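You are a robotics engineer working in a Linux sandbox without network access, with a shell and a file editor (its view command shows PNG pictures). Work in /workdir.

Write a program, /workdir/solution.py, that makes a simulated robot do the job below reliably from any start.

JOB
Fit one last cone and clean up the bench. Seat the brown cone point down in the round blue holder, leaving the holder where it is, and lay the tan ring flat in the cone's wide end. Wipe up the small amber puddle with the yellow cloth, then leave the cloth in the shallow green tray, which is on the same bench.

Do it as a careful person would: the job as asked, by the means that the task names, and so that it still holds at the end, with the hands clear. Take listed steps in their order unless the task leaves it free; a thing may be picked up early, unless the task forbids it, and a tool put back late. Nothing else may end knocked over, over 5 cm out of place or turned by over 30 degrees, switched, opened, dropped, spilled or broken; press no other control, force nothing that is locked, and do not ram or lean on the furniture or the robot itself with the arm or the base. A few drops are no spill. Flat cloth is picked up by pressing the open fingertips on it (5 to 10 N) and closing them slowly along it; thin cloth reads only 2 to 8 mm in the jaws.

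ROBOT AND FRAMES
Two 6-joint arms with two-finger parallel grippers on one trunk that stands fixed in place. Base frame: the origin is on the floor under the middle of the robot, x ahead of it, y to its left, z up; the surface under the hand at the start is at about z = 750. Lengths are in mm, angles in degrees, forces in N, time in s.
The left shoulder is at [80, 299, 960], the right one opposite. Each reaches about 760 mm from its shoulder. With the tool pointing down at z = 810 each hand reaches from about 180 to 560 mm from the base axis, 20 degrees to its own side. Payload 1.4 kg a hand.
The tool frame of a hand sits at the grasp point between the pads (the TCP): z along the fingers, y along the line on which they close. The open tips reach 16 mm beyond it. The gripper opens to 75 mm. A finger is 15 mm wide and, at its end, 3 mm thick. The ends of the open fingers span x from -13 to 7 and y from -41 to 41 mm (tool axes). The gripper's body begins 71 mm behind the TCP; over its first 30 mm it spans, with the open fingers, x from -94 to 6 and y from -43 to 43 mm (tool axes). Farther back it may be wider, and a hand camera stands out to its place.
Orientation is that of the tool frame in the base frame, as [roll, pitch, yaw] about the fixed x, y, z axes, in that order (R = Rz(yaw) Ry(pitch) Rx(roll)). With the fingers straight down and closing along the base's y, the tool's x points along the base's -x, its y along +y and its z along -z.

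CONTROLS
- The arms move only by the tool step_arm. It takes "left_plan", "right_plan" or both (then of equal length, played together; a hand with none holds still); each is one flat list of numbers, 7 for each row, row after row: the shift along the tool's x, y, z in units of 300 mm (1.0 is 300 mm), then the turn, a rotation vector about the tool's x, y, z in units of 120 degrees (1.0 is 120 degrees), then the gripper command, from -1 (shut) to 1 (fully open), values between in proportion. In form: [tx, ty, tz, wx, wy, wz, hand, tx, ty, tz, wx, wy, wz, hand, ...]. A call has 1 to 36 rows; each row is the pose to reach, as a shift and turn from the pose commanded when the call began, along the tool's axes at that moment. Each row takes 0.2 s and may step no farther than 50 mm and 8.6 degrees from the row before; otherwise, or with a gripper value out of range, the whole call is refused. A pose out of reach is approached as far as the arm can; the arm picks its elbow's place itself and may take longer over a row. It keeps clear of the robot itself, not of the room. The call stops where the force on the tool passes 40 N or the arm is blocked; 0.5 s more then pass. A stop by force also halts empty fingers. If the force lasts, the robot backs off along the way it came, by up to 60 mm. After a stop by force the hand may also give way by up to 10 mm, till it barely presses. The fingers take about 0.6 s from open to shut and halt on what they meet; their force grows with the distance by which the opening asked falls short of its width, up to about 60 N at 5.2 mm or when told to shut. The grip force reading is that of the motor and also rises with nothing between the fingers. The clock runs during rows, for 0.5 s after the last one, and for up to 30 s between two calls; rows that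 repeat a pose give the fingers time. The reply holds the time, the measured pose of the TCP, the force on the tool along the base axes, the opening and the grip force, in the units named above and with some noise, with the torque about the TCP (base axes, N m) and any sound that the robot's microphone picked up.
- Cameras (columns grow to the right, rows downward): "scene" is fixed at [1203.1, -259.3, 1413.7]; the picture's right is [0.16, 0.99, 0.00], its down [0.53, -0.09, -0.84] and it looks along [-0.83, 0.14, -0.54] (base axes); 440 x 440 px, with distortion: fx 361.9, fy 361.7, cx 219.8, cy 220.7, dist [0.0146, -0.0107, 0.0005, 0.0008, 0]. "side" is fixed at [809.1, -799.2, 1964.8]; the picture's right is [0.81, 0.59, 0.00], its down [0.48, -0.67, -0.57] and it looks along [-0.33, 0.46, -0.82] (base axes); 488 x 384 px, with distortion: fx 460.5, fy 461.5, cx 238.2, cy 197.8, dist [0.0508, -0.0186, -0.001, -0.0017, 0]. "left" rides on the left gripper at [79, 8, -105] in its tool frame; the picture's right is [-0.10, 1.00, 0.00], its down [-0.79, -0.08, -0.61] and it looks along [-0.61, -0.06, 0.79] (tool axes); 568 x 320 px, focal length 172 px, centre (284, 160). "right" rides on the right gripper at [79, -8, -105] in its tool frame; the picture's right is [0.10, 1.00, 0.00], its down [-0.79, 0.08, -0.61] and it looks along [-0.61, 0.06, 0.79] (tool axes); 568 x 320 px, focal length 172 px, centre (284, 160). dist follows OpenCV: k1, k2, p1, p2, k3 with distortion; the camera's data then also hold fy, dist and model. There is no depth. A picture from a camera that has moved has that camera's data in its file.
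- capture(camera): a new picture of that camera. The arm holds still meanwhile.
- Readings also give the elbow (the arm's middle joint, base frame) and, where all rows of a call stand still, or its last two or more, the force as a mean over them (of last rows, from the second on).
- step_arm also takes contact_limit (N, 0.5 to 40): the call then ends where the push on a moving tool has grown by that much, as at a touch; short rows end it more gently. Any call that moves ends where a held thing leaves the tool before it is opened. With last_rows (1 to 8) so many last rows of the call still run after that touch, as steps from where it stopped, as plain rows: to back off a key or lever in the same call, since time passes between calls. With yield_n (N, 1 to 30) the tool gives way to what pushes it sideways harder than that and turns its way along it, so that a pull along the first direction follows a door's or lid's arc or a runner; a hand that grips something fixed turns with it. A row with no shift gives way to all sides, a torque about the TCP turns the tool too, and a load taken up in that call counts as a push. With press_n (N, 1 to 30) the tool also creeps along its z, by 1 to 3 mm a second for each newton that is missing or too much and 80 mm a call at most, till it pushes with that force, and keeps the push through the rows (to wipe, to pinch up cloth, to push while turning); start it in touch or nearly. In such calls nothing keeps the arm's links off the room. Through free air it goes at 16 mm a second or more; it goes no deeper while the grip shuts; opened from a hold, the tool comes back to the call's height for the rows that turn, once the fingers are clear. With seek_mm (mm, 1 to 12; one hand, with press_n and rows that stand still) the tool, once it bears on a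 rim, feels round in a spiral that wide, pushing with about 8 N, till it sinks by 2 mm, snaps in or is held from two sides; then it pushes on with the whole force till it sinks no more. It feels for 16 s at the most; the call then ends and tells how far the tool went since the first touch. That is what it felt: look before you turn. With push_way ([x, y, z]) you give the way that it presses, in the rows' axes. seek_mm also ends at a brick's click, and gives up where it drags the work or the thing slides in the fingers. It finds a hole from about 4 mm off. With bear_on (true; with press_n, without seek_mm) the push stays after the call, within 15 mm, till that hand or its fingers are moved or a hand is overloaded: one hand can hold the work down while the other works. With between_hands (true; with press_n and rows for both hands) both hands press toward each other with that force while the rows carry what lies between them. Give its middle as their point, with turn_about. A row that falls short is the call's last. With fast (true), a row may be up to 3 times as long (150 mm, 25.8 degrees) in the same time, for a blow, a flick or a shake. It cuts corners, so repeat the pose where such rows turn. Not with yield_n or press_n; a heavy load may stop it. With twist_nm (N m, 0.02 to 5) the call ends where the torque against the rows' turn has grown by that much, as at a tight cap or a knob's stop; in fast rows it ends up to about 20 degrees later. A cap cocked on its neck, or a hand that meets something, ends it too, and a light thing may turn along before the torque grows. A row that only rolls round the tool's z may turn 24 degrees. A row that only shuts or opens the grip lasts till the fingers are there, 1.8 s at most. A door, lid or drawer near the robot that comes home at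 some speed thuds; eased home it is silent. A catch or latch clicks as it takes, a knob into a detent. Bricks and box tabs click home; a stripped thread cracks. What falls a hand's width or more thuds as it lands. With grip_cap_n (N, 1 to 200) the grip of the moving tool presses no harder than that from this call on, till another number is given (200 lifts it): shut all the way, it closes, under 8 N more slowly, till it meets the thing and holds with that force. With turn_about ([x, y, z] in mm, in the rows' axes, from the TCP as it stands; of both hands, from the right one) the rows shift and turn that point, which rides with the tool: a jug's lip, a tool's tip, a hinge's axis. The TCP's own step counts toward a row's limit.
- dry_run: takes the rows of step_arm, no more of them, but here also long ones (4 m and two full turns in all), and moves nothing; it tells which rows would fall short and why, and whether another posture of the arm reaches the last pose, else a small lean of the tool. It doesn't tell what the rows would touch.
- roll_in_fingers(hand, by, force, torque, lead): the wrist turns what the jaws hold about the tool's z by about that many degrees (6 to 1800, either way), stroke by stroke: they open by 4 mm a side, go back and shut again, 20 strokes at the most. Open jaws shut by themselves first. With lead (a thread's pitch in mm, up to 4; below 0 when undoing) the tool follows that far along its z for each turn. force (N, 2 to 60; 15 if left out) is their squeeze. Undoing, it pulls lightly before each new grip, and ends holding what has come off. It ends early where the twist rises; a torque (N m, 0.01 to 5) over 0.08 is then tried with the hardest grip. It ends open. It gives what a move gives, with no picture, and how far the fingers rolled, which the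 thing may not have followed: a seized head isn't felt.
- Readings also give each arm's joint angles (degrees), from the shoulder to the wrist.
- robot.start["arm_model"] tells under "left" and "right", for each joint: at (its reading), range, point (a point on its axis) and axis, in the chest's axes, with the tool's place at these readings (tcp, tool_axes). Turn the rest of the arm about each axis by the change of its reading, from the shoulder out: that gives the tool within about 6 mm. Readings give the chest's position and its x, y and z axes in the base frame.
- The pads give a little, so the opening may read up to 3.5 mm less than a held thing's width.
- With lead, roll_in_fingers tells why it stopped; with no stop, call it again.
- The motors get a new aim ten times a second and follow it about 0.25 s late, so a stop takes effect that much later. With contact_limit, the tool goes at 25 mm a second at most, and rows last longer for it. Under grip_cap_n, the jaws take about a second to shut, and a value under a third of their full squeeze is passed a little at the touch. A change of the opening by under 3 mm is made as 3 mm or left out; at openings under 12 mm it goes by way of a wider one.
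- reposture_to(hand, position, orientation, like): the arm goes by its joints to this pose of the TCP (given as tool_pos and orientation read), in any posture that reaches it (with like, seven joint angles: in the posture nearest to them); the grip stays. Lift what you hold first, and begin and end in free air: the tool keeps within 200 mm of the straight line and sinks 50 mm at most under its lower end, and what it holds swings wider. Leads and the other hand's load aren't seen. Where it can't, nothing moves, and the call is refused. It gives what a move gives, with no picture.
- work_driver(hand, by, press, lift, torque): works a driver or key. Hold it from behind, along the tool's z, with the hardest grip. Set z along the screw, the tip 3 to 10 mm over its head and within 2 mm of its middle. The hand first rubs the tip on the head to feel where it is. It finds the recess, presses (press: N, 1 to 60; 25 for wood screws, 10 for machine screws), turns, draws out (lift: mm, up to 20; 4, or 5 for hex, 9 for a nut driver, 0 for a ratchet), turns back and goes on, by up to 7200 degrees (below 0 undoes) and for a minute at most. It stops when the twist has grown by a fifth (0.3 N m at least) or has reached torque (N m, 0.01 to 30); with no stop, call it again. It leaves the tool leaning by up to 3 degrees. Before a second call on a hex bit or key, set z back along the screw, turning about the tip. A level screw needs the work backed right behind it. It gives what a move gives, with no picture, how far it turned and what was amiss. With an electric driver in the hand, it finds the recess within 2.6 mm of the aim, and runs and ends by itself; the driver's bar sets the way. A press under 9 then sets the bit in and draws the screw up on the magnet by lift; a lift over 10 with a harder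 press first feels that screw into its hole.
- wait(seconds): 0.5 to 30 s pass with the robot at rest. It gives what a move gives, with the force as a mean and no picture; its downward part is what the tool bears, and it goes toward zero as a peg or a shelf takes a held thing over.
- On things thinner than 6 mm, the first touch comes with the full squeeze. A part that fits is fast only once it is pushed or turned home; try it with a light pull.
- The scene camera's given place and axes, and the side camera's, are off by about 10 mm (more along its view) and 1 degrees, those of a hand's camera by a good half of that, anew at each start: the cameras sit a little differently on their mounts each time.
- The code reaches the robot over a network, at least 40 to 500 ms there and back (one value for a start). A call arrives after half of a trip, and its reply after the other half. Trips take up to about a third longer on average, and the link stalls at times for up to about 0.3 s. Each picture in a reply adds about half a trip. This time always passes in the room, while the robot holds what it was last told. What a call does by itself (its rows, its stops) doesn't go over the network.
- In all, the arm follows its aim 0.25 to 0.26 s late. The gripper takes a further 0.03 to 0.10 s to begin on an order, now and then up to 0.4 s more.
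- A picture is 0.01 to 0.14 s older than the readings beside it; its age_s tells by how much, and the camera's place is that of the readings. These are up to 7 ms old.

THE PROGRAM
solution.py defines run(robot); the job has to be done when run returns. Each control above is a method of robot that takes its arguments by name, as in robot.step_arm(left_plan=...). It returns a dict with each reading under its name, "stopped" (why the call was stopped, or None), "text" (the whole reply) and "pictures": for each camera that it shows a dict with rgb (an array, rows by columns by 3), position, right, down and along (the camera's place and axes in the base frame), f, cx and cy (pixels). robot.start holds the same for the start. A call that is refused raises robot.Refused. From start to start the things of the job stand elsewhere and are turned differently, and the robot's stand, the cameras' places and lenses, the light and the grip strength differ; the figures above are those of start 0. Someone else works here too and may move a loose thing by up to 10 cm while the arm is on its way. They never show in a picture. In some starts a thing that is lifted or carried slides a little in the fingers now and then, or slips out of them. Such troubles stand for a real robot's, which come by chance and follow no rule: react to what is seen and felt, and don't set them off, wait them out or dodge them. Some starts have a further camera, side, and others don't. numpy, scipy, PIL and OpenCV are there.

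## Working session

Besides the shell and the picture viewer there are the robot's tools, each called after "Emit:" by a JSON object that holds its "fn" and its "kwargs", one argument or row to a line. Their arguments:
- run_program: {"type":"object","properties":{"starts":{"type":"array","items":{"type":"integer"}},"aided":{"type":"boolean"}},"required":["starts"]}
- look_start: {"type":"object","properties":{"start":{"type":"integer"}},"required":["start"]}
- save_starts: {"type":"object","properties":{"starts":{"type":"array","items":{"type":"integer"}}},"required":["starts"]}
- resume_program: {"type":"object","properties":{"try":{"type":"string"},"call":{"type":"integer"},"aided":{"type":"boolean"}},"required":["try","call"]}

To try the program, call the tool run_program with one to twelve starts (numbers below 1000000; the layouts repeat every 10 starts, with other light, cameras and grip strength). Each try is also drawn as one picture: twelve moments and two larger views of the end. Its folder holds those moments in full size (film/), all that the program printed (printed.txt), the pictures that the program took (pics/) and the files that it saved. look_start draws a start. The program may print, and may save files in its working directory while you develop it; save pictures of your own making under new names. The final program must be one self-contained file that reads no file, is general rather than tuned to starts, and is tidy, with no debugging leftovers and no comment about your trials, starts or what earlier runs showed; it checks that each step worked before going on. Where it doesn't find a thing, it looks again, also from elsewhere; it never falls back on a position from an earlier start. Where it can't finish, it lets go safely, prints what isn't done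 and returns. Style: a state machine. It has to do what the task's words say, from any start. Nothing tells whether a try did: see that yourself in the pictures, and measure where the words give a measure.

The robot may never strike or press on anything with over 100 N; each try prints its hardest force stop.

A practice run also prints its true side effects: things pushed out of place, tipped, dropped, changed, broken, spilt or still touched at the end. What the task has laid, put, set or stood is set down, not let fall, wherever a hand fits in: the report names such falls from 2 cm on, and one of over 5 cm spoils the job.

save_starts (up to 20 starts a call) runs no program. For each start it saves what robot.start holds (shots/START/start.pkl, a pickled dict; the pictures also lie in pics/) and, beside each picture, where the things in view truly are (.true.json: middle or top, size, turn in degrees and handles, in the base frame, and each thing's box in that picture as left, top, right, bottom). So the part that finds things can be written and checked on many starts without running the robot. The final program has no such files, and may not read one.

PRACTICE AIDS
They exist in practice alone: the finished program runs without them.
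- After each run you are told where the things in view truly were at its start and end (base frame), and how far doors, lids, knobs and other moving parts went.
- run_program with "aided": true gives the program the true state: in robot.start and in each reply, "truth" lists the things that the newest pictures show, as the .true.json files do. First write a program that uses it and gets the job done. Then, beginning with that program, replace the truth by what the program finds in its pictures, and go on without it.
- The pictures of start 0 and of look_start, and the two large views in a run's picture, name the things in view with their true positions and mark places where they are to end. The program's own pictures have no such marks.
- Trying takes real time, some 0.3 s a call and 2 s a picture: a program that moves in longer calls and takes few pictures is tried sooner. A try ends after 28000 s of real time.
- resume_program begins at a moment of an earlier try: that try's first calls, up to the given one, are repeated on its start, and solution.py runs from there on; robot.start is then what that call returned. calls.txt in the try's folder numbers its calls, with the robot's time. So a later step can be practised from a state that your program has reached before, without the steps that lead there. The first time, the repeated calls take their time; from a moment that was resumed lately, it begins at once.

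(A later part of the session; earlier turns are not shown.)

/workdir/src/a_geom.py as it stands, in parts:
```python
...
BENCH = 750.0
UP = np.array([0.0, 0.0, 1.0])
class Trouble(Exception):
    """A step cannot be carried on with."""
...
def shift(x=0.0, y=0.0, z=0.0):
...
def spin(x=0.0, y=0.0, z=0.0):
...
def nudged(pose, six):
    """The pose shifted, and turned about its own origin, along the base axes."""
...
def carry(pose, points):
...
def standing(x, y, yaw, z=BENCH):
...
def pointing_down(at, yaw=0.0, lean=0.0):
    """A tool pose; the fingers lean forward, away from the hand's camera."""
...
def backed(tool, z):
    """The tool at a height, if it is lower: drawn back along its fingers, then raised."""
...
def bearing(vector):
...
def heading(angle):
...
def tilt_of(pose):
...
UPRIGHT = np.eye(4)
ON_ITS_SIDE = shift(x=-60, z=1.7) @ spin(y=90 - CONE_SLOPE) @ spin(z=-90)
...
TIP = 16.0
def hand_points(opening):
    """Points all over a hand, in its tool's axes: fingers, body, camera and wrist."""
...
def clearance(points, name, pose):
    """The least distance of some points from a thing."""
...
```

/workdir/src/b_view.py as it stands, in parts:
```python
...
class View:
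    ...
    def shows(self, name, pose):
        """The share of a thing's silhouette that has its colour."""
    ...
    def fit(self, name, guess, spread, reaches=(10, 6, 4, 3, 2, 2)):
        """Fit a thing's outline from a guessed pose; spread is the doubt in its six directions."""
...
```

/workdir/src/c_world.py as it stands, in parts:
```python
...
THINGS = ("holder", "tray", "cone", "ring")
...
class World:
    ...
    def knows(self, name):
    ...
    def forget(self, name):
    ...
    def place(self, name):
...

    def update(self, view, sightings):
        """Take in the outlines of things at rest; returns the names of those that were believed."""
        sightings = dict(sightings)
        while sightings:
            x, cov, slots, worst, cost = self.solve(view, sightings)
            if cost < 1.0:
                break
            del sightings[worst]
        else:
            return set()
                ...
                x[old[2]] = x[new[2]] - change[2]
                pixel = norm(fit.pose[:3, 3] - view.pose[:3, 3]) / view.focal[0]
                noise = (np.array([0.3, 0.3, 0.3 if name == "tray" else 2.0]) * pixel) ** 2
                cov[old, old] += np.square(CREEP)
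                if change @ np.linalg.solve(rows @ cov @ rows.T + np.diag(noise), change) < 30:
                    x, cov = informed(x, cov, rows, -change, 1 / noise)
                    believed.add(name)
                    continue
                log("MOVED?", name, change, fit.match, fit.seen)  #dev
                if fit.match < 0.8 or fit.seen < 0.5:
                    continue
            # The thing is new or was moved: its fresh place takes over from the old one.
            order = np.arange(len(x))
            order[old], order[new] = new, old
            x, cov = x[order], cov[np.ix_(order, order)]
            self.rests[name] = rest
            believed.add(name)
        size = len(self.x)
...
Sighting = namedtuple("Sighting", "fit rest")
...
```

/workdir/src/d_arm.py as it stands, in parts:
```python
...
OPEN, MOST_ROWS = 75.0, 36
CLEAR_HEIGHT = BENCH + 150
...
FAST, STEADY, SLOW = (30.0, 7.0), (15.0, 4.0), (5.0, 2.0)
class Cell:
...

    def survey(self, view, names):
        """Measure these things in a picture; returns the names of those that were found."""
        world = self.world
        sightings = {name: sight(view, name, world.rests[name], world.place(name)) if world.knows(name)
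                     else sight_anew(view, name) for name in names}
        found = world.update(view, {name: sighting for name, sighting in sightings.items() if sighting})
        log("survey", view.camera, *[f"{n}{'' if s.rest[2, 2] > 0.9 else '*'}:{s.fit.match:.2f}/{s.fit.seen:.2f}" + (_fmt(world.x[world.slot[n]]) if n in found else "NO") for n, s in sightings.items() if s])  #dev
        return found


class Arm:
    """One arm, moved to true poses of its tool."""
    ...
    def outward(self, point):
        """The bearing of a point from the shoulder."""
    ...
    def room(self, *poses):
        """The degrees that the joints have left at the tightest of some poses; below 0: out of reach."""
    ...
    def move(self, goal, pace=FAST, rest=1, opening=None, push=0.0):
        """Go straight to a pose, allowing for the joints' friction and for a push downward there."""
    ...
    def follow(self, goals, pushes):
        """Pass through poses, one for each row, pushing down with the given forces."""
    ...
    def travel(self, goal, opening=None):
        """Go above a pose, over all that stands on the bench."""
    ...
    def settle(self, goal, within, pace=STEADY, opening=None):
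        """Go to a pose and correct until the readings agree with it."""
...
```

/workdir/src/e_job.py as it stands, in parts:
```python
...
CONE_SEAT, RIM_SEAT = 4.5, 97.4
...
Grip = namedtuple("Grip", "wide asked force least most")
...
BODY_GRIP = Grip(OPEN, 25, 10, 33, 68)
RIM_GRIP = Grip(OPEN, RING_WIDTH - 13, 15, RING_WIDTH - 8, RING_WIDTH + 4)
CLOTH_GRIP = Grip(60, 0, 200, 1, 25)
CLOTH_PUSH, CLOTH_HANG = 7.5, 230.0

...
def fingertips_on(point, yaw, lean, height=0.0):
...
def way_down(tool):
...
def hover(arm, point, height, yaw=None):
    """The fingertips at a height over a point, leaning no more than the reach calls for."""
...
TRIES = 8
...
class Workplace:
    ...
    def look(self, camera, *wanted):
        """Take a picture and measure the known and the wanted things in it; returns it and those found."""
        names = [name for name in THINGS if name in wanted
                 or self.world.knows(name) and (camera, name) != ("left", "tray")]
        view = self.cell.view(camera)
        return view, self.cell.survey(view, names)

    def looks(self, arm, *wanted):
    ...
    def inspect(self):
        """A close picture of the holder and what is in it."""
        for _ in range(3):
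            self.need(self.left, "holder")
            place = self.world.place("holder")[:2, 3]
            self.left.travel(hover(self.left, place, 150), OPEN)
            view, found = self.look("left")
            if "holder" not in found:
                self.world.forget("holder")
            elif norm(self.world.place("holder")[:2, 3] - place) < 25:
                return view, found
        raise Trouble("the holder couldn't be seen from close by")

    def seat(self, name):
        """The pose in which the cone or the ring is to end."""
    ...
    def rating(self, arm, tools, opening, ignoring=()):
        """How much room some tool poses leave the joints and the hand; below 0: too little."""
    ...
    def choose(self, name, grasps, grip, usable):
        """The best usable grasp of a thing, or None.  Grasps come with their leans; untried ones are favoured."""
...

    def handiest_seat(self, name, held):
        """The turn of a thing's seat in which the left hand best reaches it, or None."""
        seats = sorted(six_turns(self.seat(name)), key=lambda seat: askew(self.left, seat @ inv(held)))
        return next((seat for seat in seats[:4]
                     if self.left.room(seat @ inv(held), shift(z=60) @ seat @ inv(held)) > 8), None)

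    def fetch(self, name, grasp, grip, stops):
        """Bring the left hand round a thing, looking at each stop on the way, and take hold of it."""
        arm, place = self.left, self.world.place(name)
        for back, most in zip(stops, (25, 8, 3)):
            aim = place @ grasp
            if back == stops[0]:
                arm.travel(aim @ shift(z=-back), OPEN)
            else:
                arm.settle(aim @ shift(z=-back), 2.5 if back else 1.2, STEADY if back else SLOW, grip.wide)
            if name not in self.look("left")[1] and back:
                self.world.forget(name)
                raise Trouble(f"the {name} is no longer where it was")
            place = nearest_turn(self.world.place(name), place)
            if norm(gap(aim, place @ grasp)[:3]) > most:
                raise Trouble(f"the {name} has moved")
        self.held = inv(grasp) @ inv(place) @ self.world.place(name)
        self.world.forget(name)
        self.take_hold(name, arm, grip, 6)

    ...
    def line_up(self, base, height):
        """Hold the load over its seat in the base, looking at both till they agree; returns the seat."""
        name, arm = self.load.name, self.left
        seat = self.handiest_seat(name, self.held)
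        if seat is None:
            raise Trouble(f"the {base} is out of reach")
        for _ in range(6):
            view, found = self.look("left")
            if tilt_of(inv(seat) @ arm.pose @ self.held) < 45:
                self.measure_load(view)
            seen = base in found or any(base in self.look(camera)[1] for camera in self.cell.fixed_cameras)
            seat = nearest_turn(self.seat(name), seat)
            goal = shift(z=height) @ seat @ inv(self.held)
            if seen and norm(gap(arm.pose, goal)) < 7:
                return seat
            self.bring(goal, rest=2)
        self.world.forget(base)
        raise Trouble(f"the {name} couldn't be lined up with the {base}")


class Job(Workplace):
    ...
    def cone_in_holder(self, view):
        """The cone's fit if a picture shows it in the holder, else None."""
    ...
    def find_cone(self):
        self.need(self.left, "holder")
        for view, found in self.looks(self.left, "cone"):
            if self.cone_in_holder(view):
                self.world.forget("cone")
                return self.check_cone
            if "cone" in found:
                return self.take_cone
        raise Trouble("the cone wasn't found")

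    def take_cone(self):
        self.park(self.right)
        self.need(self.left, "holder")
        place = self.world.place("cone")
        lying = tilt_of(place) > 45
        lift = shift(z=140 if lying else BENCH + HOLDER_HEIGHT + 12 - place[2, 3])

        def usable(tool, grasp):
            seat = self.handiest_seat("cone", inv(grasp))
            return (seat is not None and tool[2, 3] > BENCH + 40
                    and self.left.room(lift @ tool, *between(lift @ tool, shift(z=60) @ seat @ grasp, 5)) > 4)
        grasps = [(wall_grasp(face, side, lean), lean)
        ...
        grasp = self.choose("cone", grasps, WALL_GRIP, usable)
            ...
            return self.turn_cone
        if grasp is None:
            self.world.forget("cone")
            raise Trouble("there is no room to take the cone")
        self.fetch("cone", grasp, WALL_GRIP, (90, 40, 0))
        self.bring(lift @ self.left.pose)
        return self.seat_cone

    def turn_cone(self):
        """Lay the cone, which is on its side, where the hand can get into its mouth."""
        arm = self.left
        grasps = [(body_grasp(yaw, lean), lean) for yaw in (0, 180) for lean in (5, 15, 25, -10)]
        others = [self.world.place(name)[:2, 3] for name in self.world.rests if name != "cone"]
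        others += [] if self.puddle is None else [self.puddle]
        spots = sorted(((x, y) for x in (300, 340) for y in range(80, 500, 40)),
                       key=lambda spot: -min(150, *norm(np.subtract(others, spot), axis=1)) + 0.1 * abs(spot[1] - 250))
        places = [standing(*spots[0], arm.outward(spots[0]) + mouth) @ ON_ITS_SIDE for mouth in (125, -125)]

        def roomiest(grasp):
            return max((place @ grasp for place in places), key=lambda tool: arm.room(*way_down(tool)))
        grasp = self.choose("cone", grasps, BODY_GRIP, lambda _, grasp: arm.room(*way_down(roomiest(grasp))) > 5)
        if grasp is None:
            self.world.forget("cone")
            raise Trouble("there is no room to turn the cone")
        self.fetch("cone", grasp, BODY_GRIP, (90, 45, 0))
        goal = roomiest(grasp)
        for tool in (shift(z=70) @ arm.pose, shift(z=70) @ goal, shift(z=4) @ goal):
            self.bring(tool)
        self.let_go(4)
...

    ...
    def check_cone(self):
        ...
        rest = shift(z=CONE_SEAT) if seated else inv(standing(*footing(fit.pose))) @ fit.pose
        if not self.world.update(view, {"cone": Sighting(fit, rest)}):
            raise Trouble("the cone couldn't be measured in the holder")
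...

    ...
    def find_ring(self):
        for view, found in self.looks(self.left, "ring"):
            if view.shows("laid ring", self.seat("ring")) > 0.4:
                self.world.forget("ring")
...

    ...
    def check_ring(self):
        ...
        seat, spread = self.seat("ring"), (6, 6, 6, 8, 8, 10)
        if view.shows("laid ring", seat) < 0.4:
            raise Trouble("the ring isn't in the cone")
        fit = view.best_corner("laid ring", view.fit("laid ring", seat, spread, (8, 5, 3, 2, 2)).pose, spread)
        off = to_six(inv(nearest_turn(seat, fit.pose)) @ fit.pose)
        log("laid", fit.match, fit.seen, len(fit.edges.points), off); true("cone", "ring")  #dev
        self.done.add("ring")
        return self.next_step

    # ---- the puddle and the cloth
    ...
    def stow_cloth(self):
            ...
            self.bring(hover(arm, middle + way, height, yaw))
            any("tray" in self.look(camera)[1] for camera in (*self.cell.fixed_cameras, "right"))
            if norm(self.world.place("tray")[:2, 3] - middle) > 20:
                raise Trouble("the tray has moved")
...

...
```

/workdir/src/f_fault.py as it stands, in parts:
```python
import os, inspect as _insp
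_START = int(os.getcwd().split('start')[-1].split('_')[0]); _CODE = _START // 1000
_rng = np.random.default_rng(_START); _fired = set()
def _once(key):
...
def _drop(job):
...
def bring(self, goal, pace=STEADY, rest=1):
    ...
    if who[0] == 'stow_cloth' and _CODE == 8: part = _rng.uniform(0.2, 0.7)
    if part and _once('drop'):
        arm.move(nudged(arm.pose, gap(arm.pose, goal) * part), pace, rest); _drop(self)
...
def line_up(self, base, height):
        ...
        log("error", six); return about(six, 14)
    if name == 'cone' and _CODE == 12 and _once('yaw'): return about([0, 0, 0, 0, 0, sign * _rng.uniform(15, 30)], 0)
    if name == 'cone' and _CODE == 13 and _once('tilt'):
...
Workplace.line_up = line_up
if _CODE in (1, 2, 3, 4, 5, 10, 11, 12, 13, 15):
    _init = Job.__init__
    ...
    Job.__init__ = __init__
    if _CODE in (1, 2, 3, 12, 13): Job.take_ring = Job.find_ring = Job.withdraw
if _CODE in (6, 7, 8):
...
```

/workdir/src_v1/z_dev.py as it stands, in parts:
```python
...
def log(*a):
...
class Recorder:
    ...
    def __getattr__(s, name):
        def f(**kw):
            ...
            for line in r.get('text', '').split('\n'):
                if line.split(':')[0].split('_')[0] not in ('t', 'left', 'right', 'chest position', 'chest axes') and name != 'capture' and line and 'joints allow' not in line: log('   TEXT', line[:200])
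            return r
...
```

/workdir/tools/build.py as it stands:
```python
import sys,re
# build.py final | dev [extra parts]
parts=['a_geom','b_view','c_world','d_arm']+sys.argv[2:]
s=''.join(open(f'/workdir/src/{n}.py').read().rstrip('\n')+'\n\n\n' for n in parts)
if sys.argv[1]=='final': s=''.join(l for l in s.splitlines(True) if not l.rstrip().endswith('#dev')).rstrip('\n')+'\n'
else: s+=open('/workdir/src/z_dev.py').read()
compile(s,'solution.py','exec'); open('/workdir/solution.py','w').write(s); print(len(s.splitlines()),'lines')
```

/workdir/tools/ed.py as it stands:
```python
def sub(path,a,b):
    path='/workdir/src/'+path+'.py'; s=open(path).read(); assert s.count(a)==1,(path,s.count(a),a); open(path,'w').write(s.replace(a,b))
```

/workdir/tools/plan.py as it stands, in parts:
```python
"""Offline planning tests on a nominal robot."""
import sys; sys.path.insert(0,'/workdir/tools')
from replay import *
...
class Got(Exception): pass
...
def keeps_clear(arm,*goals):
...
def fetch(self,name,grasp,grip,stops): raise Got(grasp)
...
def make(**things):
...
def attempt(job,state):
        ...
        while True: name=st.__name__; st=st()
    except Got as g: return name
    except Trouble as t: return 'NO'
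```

View /workdir/view/a.png

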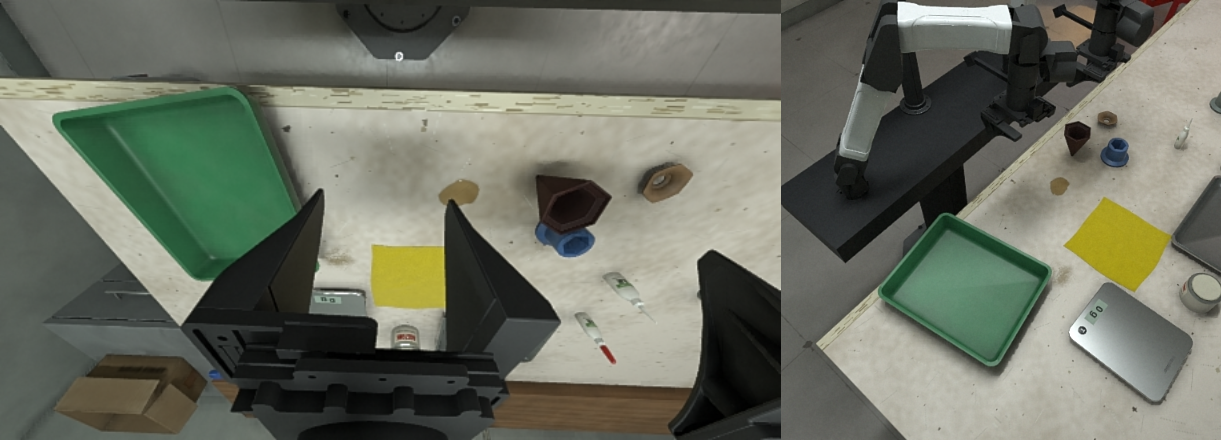

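```bash
cd /workdir && python3 - <<'EOF'
import sys; sys.path.insert(0,'/workdir/tools')
from ed import sub
sub('c_world','''    def update(self, view, sightings):
        """Take in the outlines of things at rest; returns the names of those that were believed."""''',
'''    def update(self, view, sightings, wanted):
        """Take in the outlines of things at rest; returns the names of those that were believed.

        Only a wanted thing that shows well is believed to have been moved.
        """''')
sub('c_world','''                if fit.match < 0.8 or fit.seen < 0.5:''','''                if name not in wanted or fit.match < 0.8 or fit.seen < 0.5:''')
sub('c_world','''log("MOVED?", name, change, fit.match, fit.seen)''','''log("MOVED?" if name in wanted else "moved?", name, change, fit.match, fit.seen)''')
sub('d_arm','''    def survey(self, view, names):
        """Measure these things in a picture; returns the names of those that were found."""
        world = self.world
''','''    def survey(self, view, wanted):
        """Measure the known and the wanted things in a picture; returns the names of those found."""
        world = self.world
        names = [name for name in THINGS
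                 if (name in wanted or world.knows(name)) and (view.camera, name) != ("left", "tray")]
''')
sub('d_arm','''for name, sighting in sightings.items() if sighting})''','''for name, sighting in sightings.items() if sighting}, wanted)''')
sub('e_job','''        """Take a picture and measure the known and the wanted things in it; returns it and those found."""
        names = [name for name in THINGS if name in wanted
                 or self.world.knows(name) and (camera, name) != ("left", "tray")]
        view = self.cell.view(camera)
        return view, self.cell.survey(view, names)
''','''        """A new picture, and the names of the things found in it."""
        view = self.cell.view(camera)
        return view, self.cell.survey(view, wanted)

    def sees(self, name, *cameras):
        """Look for a thing with one camera after another, till one shows it."""
        return any(name in self.look(camera, name)[1] for camera in cameras)
''')
sub('e_job','''            view, found = self.look("left")
            if "holder" not in found:''','''            view, found = self.look("left", "holder")
            if "holder" not in found:''')
sub('e_job','''            if name not in self.look("left")[1] and back:''','''            if not self.sees(name, "left") and back:''')
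sub('e_job','''            view, found = self.look("left")
            if tilt_of(inv(seat)''','''            view, found = self.look("left", base)
            if tilt_of(inv(seat)''')
sub('e_job','''            seen = base in found or any(base in self.look(camera)[1] for camera in self.cell.fixed_cameras)''',
'''            seen = base in found or self.sees(base, *self.cell.fixed_cameras)''')
sub('e_job','''                self.look("left")
                if self.world.doubt''','''                if self.sees("holder", "left") and self.world.doubt''')
sub('e_job','''        if not self.world.update(view, {"cone": Sighting(fit, rest)}):''','''        self.world.forget("cone")
        if not self.world.update(view, {"cone": Sighting(fit, rest)}, ["cone"]):''')
sub('e_job','''            if self.cone_in_holder(view):
                self.world.forget("cone")
''','''            if self.cone_in_holder(view):
                self.world.forget("cone")
''')
sub('e_job','''            any("tray" in self.look(camera)[1] for camera in (*self.cell.fixed_cameras, "right"))
            if norm(self.world.place("tray")[:2, 3] - middle) > 20:''','''            seen = self.sees("tray", *self.cell.fixed_cameras, "right")
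            if seen and norm(self.world.place("tray")[:2, 3] - middle) > 20:''')
# free spots, turning the cone
sub('e_job','''    def handiest_seat(self''','''    def free_spots(self, name):
        """Places before the left arm to move a thing to; first those whose way keeps farthest from the others."""
        start = self.world.place(name)[:2, 3]
        others = [self.world.place(other)[:2, 3] for other in self.world.rests if other != name]
        others += [] if self.puddle is None else [self.puddle]

        def merit(spot):
            gaps = [min(140, *norm(np.subtract(others, point), axis=1)) for point in np.linspace(start, spot, 6)]
            return np.mean(gaps) + gaps[-1] - 0.1 * norm(spot - start) - 0.1 * abs(spot[1] - 280)
        return sorted((np.array((x, y)) for x in (320, 350, 380) for y in range(80, 441, 30)), key=merit)[::-1]

    def handiest_seat(self''')
sub('e_job','''        others = [self.world.place(name)[:2, 3] for name in self.world.rests if name != "cone"]
        others += [] if self.puddle is None else [self.puddle]
        spots = sorted(((x, y) for x in (300, 340) for y in range(80, 500, 40)),
                       key=lambda spot: -min(150, *norm(np.subtract(others, spot), axis=1)) + 0.1 * abs(spot[1] - 250))
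        places = [standing(*spots[0], arm.outward(spots[0]) + mouth) @ ON_ITS_SIDE for mouth in (125, -125)]

        def roomiest(grasp):
            return max((place @ grasp for place in places), key=lambda tool: arm.room(*way_down(tool)))
        grasp = self.choose("cone", grasps, BODY_GRIP, lambda _, grasp: arm.room(*way_down(roomiest(grasp))) > 5)
        if grasp is None:
            self.world.forget("cone")
            raise Trouble("there is no room to turn the cone")
        self.fetch("cone", grasp, BODY_GRIP, (90, 45, 0))
        goal = roomiest(grasp)
''','''        places = [standing(*spot, arm.outward(spot) + side * mouth) @ ON_ITS_SIDE
                  for mouth in (140, 115, 90) for spot in self.free_spots("cone")[:3] for side in (1, -1)]

        def goal_for(grasp):
            tools = (place @ grasp for place in places)
            return next((tool for tool in tools if self.rating(arm, way_down(tool), OPEN, ["cone"]) > 0), None)
        grasp = self.choose("cone", grasps, BODY_GRIP, lambda _, grasp: goal_for(grasp) is not None)
        if grasp is None:
            self.world.forget("cone")
            raise Trouble("there is no room to turn the cone")
        goal = goal_for(grasp)
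        self.fetch("cone", grasp, BODY_GRIP, (90, 45, 0))
''')
sub('e_job','''        if grasp is None:
            self.world.forget("ring")
            raise Trouble("there is no room to take the ring")
        self.fetch("ring", grasp, RIM_GRIP, (120, 35, 0))
        self.bring(backed(self.left.pose, CLEAR_HEIGHT))
        return self.lay_ring
''','''        if grasp is None:
            return self.draw_ring
        self.fetch("ring", grasp, RIM_GRIP, (120, 35, 0))
        self.bring(backed(self.left.pose, CLEAR_HEIGHT))
        return self.lay_ring

    def draw_ring(self):
        """Set the shut fingertips in the ring's hole and draw it to where there is room to take it."""
        arm, start = self.left, self.world.place("ring")[:2, 3]
        end = self.free_spots("ring")[0]
        self.world.forget("ring")
        self.failures["ring"] += 1
        ways = ([fingertips_on(point, arm.outward(start) + turned, lean, 6) for point in np.linspace(start, end, 20)]
                for turned in (0, -30, 30, -60, 60, -90, 90) for lean in (15, 0, 25, 35, 45))
        way = next((way for way in ways if self.rating(arm, way_down(way[0]) + way[4::5], 0) > 2
                    and arm.keeps_clear(backed(way[0], CLEAR_HEIGHT), way[0], way[-1])), None)
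        if way is None:
            raise Trouble("there is no room to take the ring")
        arm.travel(way[0], 0)
        arm.settle(way[0] @ shift(z=-25), 2.5)
        arm.move(way[0], SLOW, rest=2, push=RING_PUSH)
        arm.follow(way, [RING_PUSH] * len(way))
        arm.move(shift(z=30) @ way[-1], STEADY, rest=0)
        arm.travel(hover(arm, end, 150), OPEN)
        return self.next_step
''')
sub('e_job','''CLOTH_PUSH, CLOTH_HANG = 7.5, 230.0''','''RING_PUSH, CLOTH_PUSH, CLOTH_HANG = 3.0, 7.5, 230.0''')
sub('e_job','''        if view.shows("laid ring", seat) < 0.4:
            raise Trouble("the ring isn't in the cone")
''','''        if view.shows("laid ring", seat) < 0.25:
            raise Trouble("the ring isn't in the cone")
''')
sub('e_job','''        self.done.add("ring")
        return self.next_step
''','''        if fit.match < 0.75 or norm(off[:3]) > 8 or norm(off[3:5]) > 7:
            return self.level_ring
        self.done.add("ring")
        return self.next_step

    def level_ring(self):
        """Stir the ring down into the cone with the shut fingertips in its hole."""
        arm, middle = self.left, self.world.place("cone")[:2, 3]
        self.failures["ring"] += 1
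        tool = hover(arm, middle, CONE_SEAT + RIM_SEAT - 8)
        arm.settle(shift(z=45) @ tool, 2.5, opening=0)
        arm.move(tool, SLOW, rest=2, push=RING_PUSH)
        circle = [shift(*5 * heading(angle)) @ tool for angle in range(0, 720, 40)]
        arm.follow([*circle, tool, tool], [RING_PUSH] * (len(circle) + 2))
        arm.move(shift(z=45) @ tool, STEADY, rest=0)
        return self.next_step if self.failures["ring"] >= TRIES else self.check_ring
''')
sub('e_job','''            if view.shows("laid ring", self.seat("ring")) > 0.4:''','''            if view.shows("laid ring", self.seat("ring")) > 0.3:''')
sub('z_dev',"""and name != 'capture' and""","""and name != 'capture' and 'every row' not in line and""")
sub('f_fault','''    if name == 'cone' and _CODE == 12''','''    if name == 'ring' and _CODE == 14 and _once('drop'):
        six = np.r_[_rng.uniform(12, 26) * heading(_rng.uniform(0, 360)) + _rng.uniform(15, 45) * UP, _rng.uniform(0, 25) * heading(_rng.uniform(0, 360)) + _rng.uniform(-30, 30) * UP]
        log("error", six); self.left.settle(about(six, 14) @ inv(self.held), 2); _drop(self); self.bring(self.left.pose)
    if name == 'cone' and _CODE == 12''')
sub('f_fault','''13, 15):''','''13, 14, 15, 16, 17):''')
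sub('f_fault','''    if _CODE in (1, 2, 3, 12, 13):''','''    if _CODE in (1, 2, 3, 12, 13, 17):''')
sub('f_fault','''    if part and _once('drop'):''','''    if _CODE == 16 and who[0] == 'take_ring' and _once('flip'):
        arm.move(goal); arm.move(pointing_down((430, 430, 900), 10, 60)); arm.move(pointing_down((520, 430, 880), 10, 100)); _drop(self); arm.move(pointing_down((430, 430, 930), 10, 60))
    if _CODE == 17 and who[0] == 'take_cone' and _once('topple'):
        arm.move(nudged(goal, np.r_[0, 0, -20, 20 * heading(arm.outward(goal[:, 3]) + 90 + _rng.uniform(-60, 60))])); _drop(self)
    if part and _once('drop'):''')
sub('f_fault','''_start_placeholder''' if False else '''import os, inspect as _insp''','''import os, inspect as _insp''')
EOF
sed -i 's/    except Got as g: return name/    except Got as g: return name/' tools/plan.py
cat >> tools/plan.py <<'EOF'
def _travel(*a,**k): raise Got()
Arm.travel=_travel
EOF
export OMP_NUM_THREADS=1; time (python3 /tmp/t4.py cone 1 & python3 /tmp/t4.py ring 1; wait)
```

```text
ring {'take_ring': 41, 'draw_ring': 11, 'NO': 8} (372,193 y16 d78 b178) (402,332 y24 d64 b139) (375,223 y56 d81 b156) (448,228 y22 d64 b144) (395,236 y17 d71 b140) (390,271 y17 d63 b-162) (377,282 y2 d74 b-174) (409,236 y55 d62 b132)
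cone {'turn_cone': 32, 'take_cone': 20, 'NO': 8} (365,209 y277 d87 b168) (337,320 y48 d116 b165) (473,232 y8 d63 b-68) (344,185 y35 d106 b-177) (349,210 y8 d103 b169) (369,214 y165 d82 b-112) (395,130 y1 d81 b-132) (422,121 y299 d74 b-112)
real	1m23.939s
user	2m0.426s
sys	0m0.457s
```

```bash
cd /workdir && python3 - <<'EOF'
import sys; sys.path.insert(0,'/workdir/tools')
from ed import sub
sub('e_job','''        ways = ([fingertips_on(point, arm.outward(start) + turned, lean, 6) for point in np.linspace(start, end, 20)]
                for turned in (0, -30, 30, -60, 60, -90, 90) for lean in (15, 0, 25, 35, 45))
''','''        ways = ([fingertips_on(start + (end - start) * t, arm.outward(start) + turned, lean + (10 - lean) * t, 6)
                 for t in np.linspace(0, 1, 20)]
                for turned in (0, -30, 30, -60, 60, -90, 90) for lean in (10, 25, 35, 45))
''')
sub('e_job','BODY_GRIP = Grip(OPEN, 25, 10, 33, 68)','BODY_GRIP = Grip(62, 20, 10, 28, 58)')
sub('e_job','''pointing_down(24 * UP, yaw, lean)''','''pointing_down((-10, 0, 22), yaw, lean)''')
sub('e_job','''self.rating(arm, way_down(tool), OPEN, ["cone"]) > 0''','''self.rating(arm, way_down(tool), BODY_GRIP.wide, ["cone"]) > 0''')
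EOF
export OMP_NUM_THREADS=1; time (python3 /tmp/t4.py cone 1 & python3 /tmp/t4.py ring 1; wait)
```

```text
ring {'take_ring': 41, 'NO': 12, 'draw_ring': 7} (239,357 y7 d174 b157) (372,193 y16 d78 b178) (471,371 y29 d83 b76) (402,332 y24 d64 b139) (375,223 y56 d81 b156) (448,228 y22 d64 b144) (395,236 y17 d71 b140) (487,356 y54 d67 b101) (390,271 y17 d63 b-162) (377,282 y2 d74 b-174) (409,236 y55 d62 b132) (447,255 y1 d65 b92)
cone {'turn_cone': 34, 'take_cone': 20, 'NO': 6} (370,176 y152 d81 b-170) (473,232 y8 d63 b-68) (344,185 y35 d106 b-177) (349,210 y8 d103 b169) (369,214 y165 d82 b-112) (422,121 y299 d74 b-112)
real	1m26.406s
user	2m1.396s
sys	0m0.290s
```

```bash
cd /workdir && cat > /tmp/t5.py <<'EOF'
import sys; sys.path.insert(0,'/workdir/tools')
from plan import *
def why(job,name,tools,wide):
    arm=job.left; hand=hand_points(wide); pts=np.concatenate([carry(t,hand) for t in tools])
    return f"b{pts[np.tile(hand[:,2]<-20,len(tools)),2].min()-BENCH+10:.0f}"+''.join(f" {n[0]}{clearance(pts,n,job.world.place(n)):.0f}" for n in job.world.rests if n!=name)+f" r{arm.room(*tools):.0f} k{int(arm.keeps_clear(*tools))}"
for h,p in (((450,190),(372,193)),((450,290),(402,332)),((500,190),(448,228)),((500,290),(487,356))):
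    job=make(holder=(*h,30,UPRIGHT),cone=(*h,30,shift(z=CONE_SEAT)),ring=(*p,0,UPRIGHT)); arm=job.left; p=np.array(p,float)
    print(p,h,job.free_spots('ring')[:2])
    for turned in (0,-40,-80,60): print('   ',turned,' | '.join(f"{lean},{roll}: "+why(job,'ring',way_down(fingertips_on(p,arm.outward(p)+turned,lean,6)@shift(z=TIP)@spin(x=roll)@shift(z=-TIP)),0) for lean,roll in ((10,0),(30,0),(45,0),(25,25),(25,-25))))
EOF
python3 /tmp/t5.py
```

```text
[372. 193.] (450, 190) [array([320, 290]), array([320, 260])]
    0 10,0: b62 h10 c-22 r39 k1 | 30,0: b54 h24 c-4 r31 k1 | 45,0: b22 h26 c13 r13 k0 | 25,25: b43 h16 c-13 r44 k1 | 25,-25: b43 h24 c-1 r44 k1
    -40 10,0: b62 h13 c-14 r36 k1 | 30,0: b54 h21 c-11 r39 k1 | 45,0: b22 h28 c0 r28 k1 | 25,25: b43 h-0 c-23 r12 k1 | 25,-25: b43 h28 c6 r25 k0
    -80 10,0: b62 h12 c-5 r30 k1 | 30,0: b54 h9 c-5 r17 k1 | 45,0: b22 h10 c-6 r-1 k1 | 25,25: b43 h-15 c-21 r-134 k1 | 25,-25: b43 h31 c26 r25 k0
    60 10,0: b62 h10 c-21 r33 k1 | 30,0: b54 h21 c-9 r37 k1 | 45,0: b22 h27 c4 r23 k1 | 25,25: b43 h26 c4 r22 k0 | 25,-25: b43 h6 c-20 r-19 k1
[402. 332.] (450, 290) [array([320, 380]), array([320, 410])]
    0 10,0: b62 h6 c-20 r38 k1 | 30,0: b54 h11 c-11 r34 k1 | 45,0: b22 h13 c1 r16 k0 | 25,25: b43 h12 c-1 r45 k1 | 25,-25: b43 h1 c-22 r45 k1
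    -40 10,0: b62 h4 c-19 r36 k1 | 30,0: b54 h10 c-4 r42 k1 | 45,0: b22 h13 c4 r31 k1 | 25,25: b43 h10 c-8 r11 k1 | 25,-25: b43 h9 c-12 r28 k1
    -80 10,0: b62 h3 c-19 r29 k1 | 30,0: b54 h10 c-11 r18 k1 | 45,0: b22 h12 c4 r1 k1 | 25,25: b43 h2 c-18 r-193 k1 | 25,-25: b43 h11 c-4 r28 k1
    60 10,0: b62 h9 c-17 r33 k1 | 30,0: b54 h3 c-16 r37 k1 | 45,0: b22 h1 c-15 r25 k1 | 25,25: b43 h18 c7 r25 k0 | 25,-25: b43 h-19 c-21 r-33 k1
[448. 228.] (500, 190) [array([320, 290]), array([350, 290])]
    0 10,0: b62 h3 c-22 r35 k1 | 30,0: b54 h10 c-6 r46 k1 | 45,0: b22 h13 c4 r26 k0 | 25,25: b43 h11 c-4 r46 k1 | 25,-25: b43 h4 c-18 r46 k1
    -40 10,0: b62 h3 c-20 r32 k1 | 30,0: b54 h10 c-4 r51 k1 | 45,0: b22 h13 c5 r42 k1 | 25,25: b43 h8 c-13 r4 k1 | 25,-25: b43 h11 c-4 r39 k1
    -80 10,0: b62 h6 c-20 r24 k1 | 30,0: b54 h13 c-13 r20 k1 | 45,0: b22 h14 c-5 r6 k1 | 25,25: b43 h-1 c-20 r-186 k1 | 25,-25: b43 h14 c-2 r38 k1
    60 10,0: b62 h12 c-12 r28 k1 | 30,0: b54 h9 c-13 r36 k1 | 45,0: b22 h10 c-14 r32 k1 | 25,25: b43 h20 c8 r36 k1 | 25,-25: b43 h-13 c-20 r-164 k1
[487. 356.] (500, 290) [array([320, 380]), array([320, 350])]
    0 10,0: b62 h12 c-12 r31 k1 | 30,0: b54 h9 c-13 r55 k1 | 45,0: b22 h10 c-12 r33 k1 | 25,25: b43 h22 c9 r45 k1 | 25,-25: b43 h-13 c-23 r45 k1
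    -40 10,0: b62 h7 c-23 r27 k1 | 30,0: b54 h15 c-11 r50 k1 | 45,0: b22 h16 c-1 r49 k1 | 25,25: b43 h15 c1 r-22 k1 | 25,-25: b43 h1 c-23 r47 k1
    -80 10,0: b62 h8 c-19 r20 k1 | 30,0: b54 h14 c-4 r16 k1 | 45,0: b22 h16 c9 r5 k1 | 25,25: b43 h14 c-6 r-83 k1 | 25,-25: b43 h12 c-10 r39 k1
    60 10,0: b62 h12 c-3 r24 k1 | 30,0: b54 h3 c-18 r34 k1 | 45,0: b22 h-8 c-20 r35 k1 | 25,25: b43 h15 c-4 r44 k1 | 25,-25: b43 h3 c-14 r-146 k1
```

```bash
cd /workdir && python3 - <<'EOF'
import sys; sys.path.insert(0,'/workdir/tools')
from ed import sub
sub('e_job','''        end = self.free_spots("ring")[0]
        self.world.forget("ring")
        self.failures["ring"] += 1
        ways = ([fingertips_on(start + (end - start) * t, arm.outward(start) + turned, lean + (10 - lean) * t, 6)
                 for t in np.linspace(0, 1, 20)]
                for turned in (0, -30, 30, -60, 60, -90, 90) for lean in (10, 25, 35, 45))
        way = next((way for way in ways if self.rating(arm, way_down(way[0]) + way[4::5], 0) > 2
                    and arm.keeps_clear(backed(way[0], CLEAR_HEIGHT), way[0], way[-1])), None)
''','''        directions = [heading(bearing(spot - start))[:2] for spot in self.free_spots("ring")[:12:4]]
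        self.world.forget("ring")
        self.failures["ring"] += 1
        ways = ([fingertips_on(start + direction * distance, arm.outward(start) + turned, lean, 7, roll)
                 for distance in range(10, 80, 5)]
                for direction in directions for turned in (0, -40, 40, -80)
                for lean in (10, 25, 35, 45) for roll in (0, 25, -25))
        way = next((way for way in ways if self.rating(arm, way_down(way[0]) + way[3::5], 0) > 0
                    and arm.keeps_clear(backed(way[0], CLEAR_HEIGHT), way[0], way[-1])), None)
''')
sub('e_job','''        arm.move(shift(z=30) @ way[-1], STEADY, rest=0)
        arm.travel(hover(arm, end, 150), OPEN)
''','''        arm.move(way[-1] @ shift(z=-30), STEADY, rest=0)
        arm.travel(hover(arm, way[-1][:2, 3], 150), OPEN)
''')
sub('e_job','''def fingertips_on(point, yaw, lean, height=0.0):
    return pointing_down((*point[:2], BENCH + 1.5 + height), yaw, lean) @ shift(x=-2, z=-TIP)''',
'''def fingertips_on(point, yaw, lean, height=0.0, roll=0.0):
    return pointing_down((*point[:2], BENCH + 1.5 + height), yaw, lean) @ spin(x=roll) @ shift(x=-2, z=-TIP)''')
EOF
export OMP_NUM_THREADS=1; time (python3 /tmp/t4.py ring 2 & python3 /tmp/t4.py ring 1; wait)
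```

```text
ring {'take_ring': 41, 'draw_ring': 19} 
ring {'take_ring': 44, 'draw_ring': 14, 'NO': 2} (564,330 y13 d75 b32) (330,263 y13 d75 b-159)
real	0m34.081s
user	1m4.236s
sys	0m0.283s
```

```bash
cd /workdir && python3 tools/build.py dev e_job f_fault
```

```text
1793 lines
```

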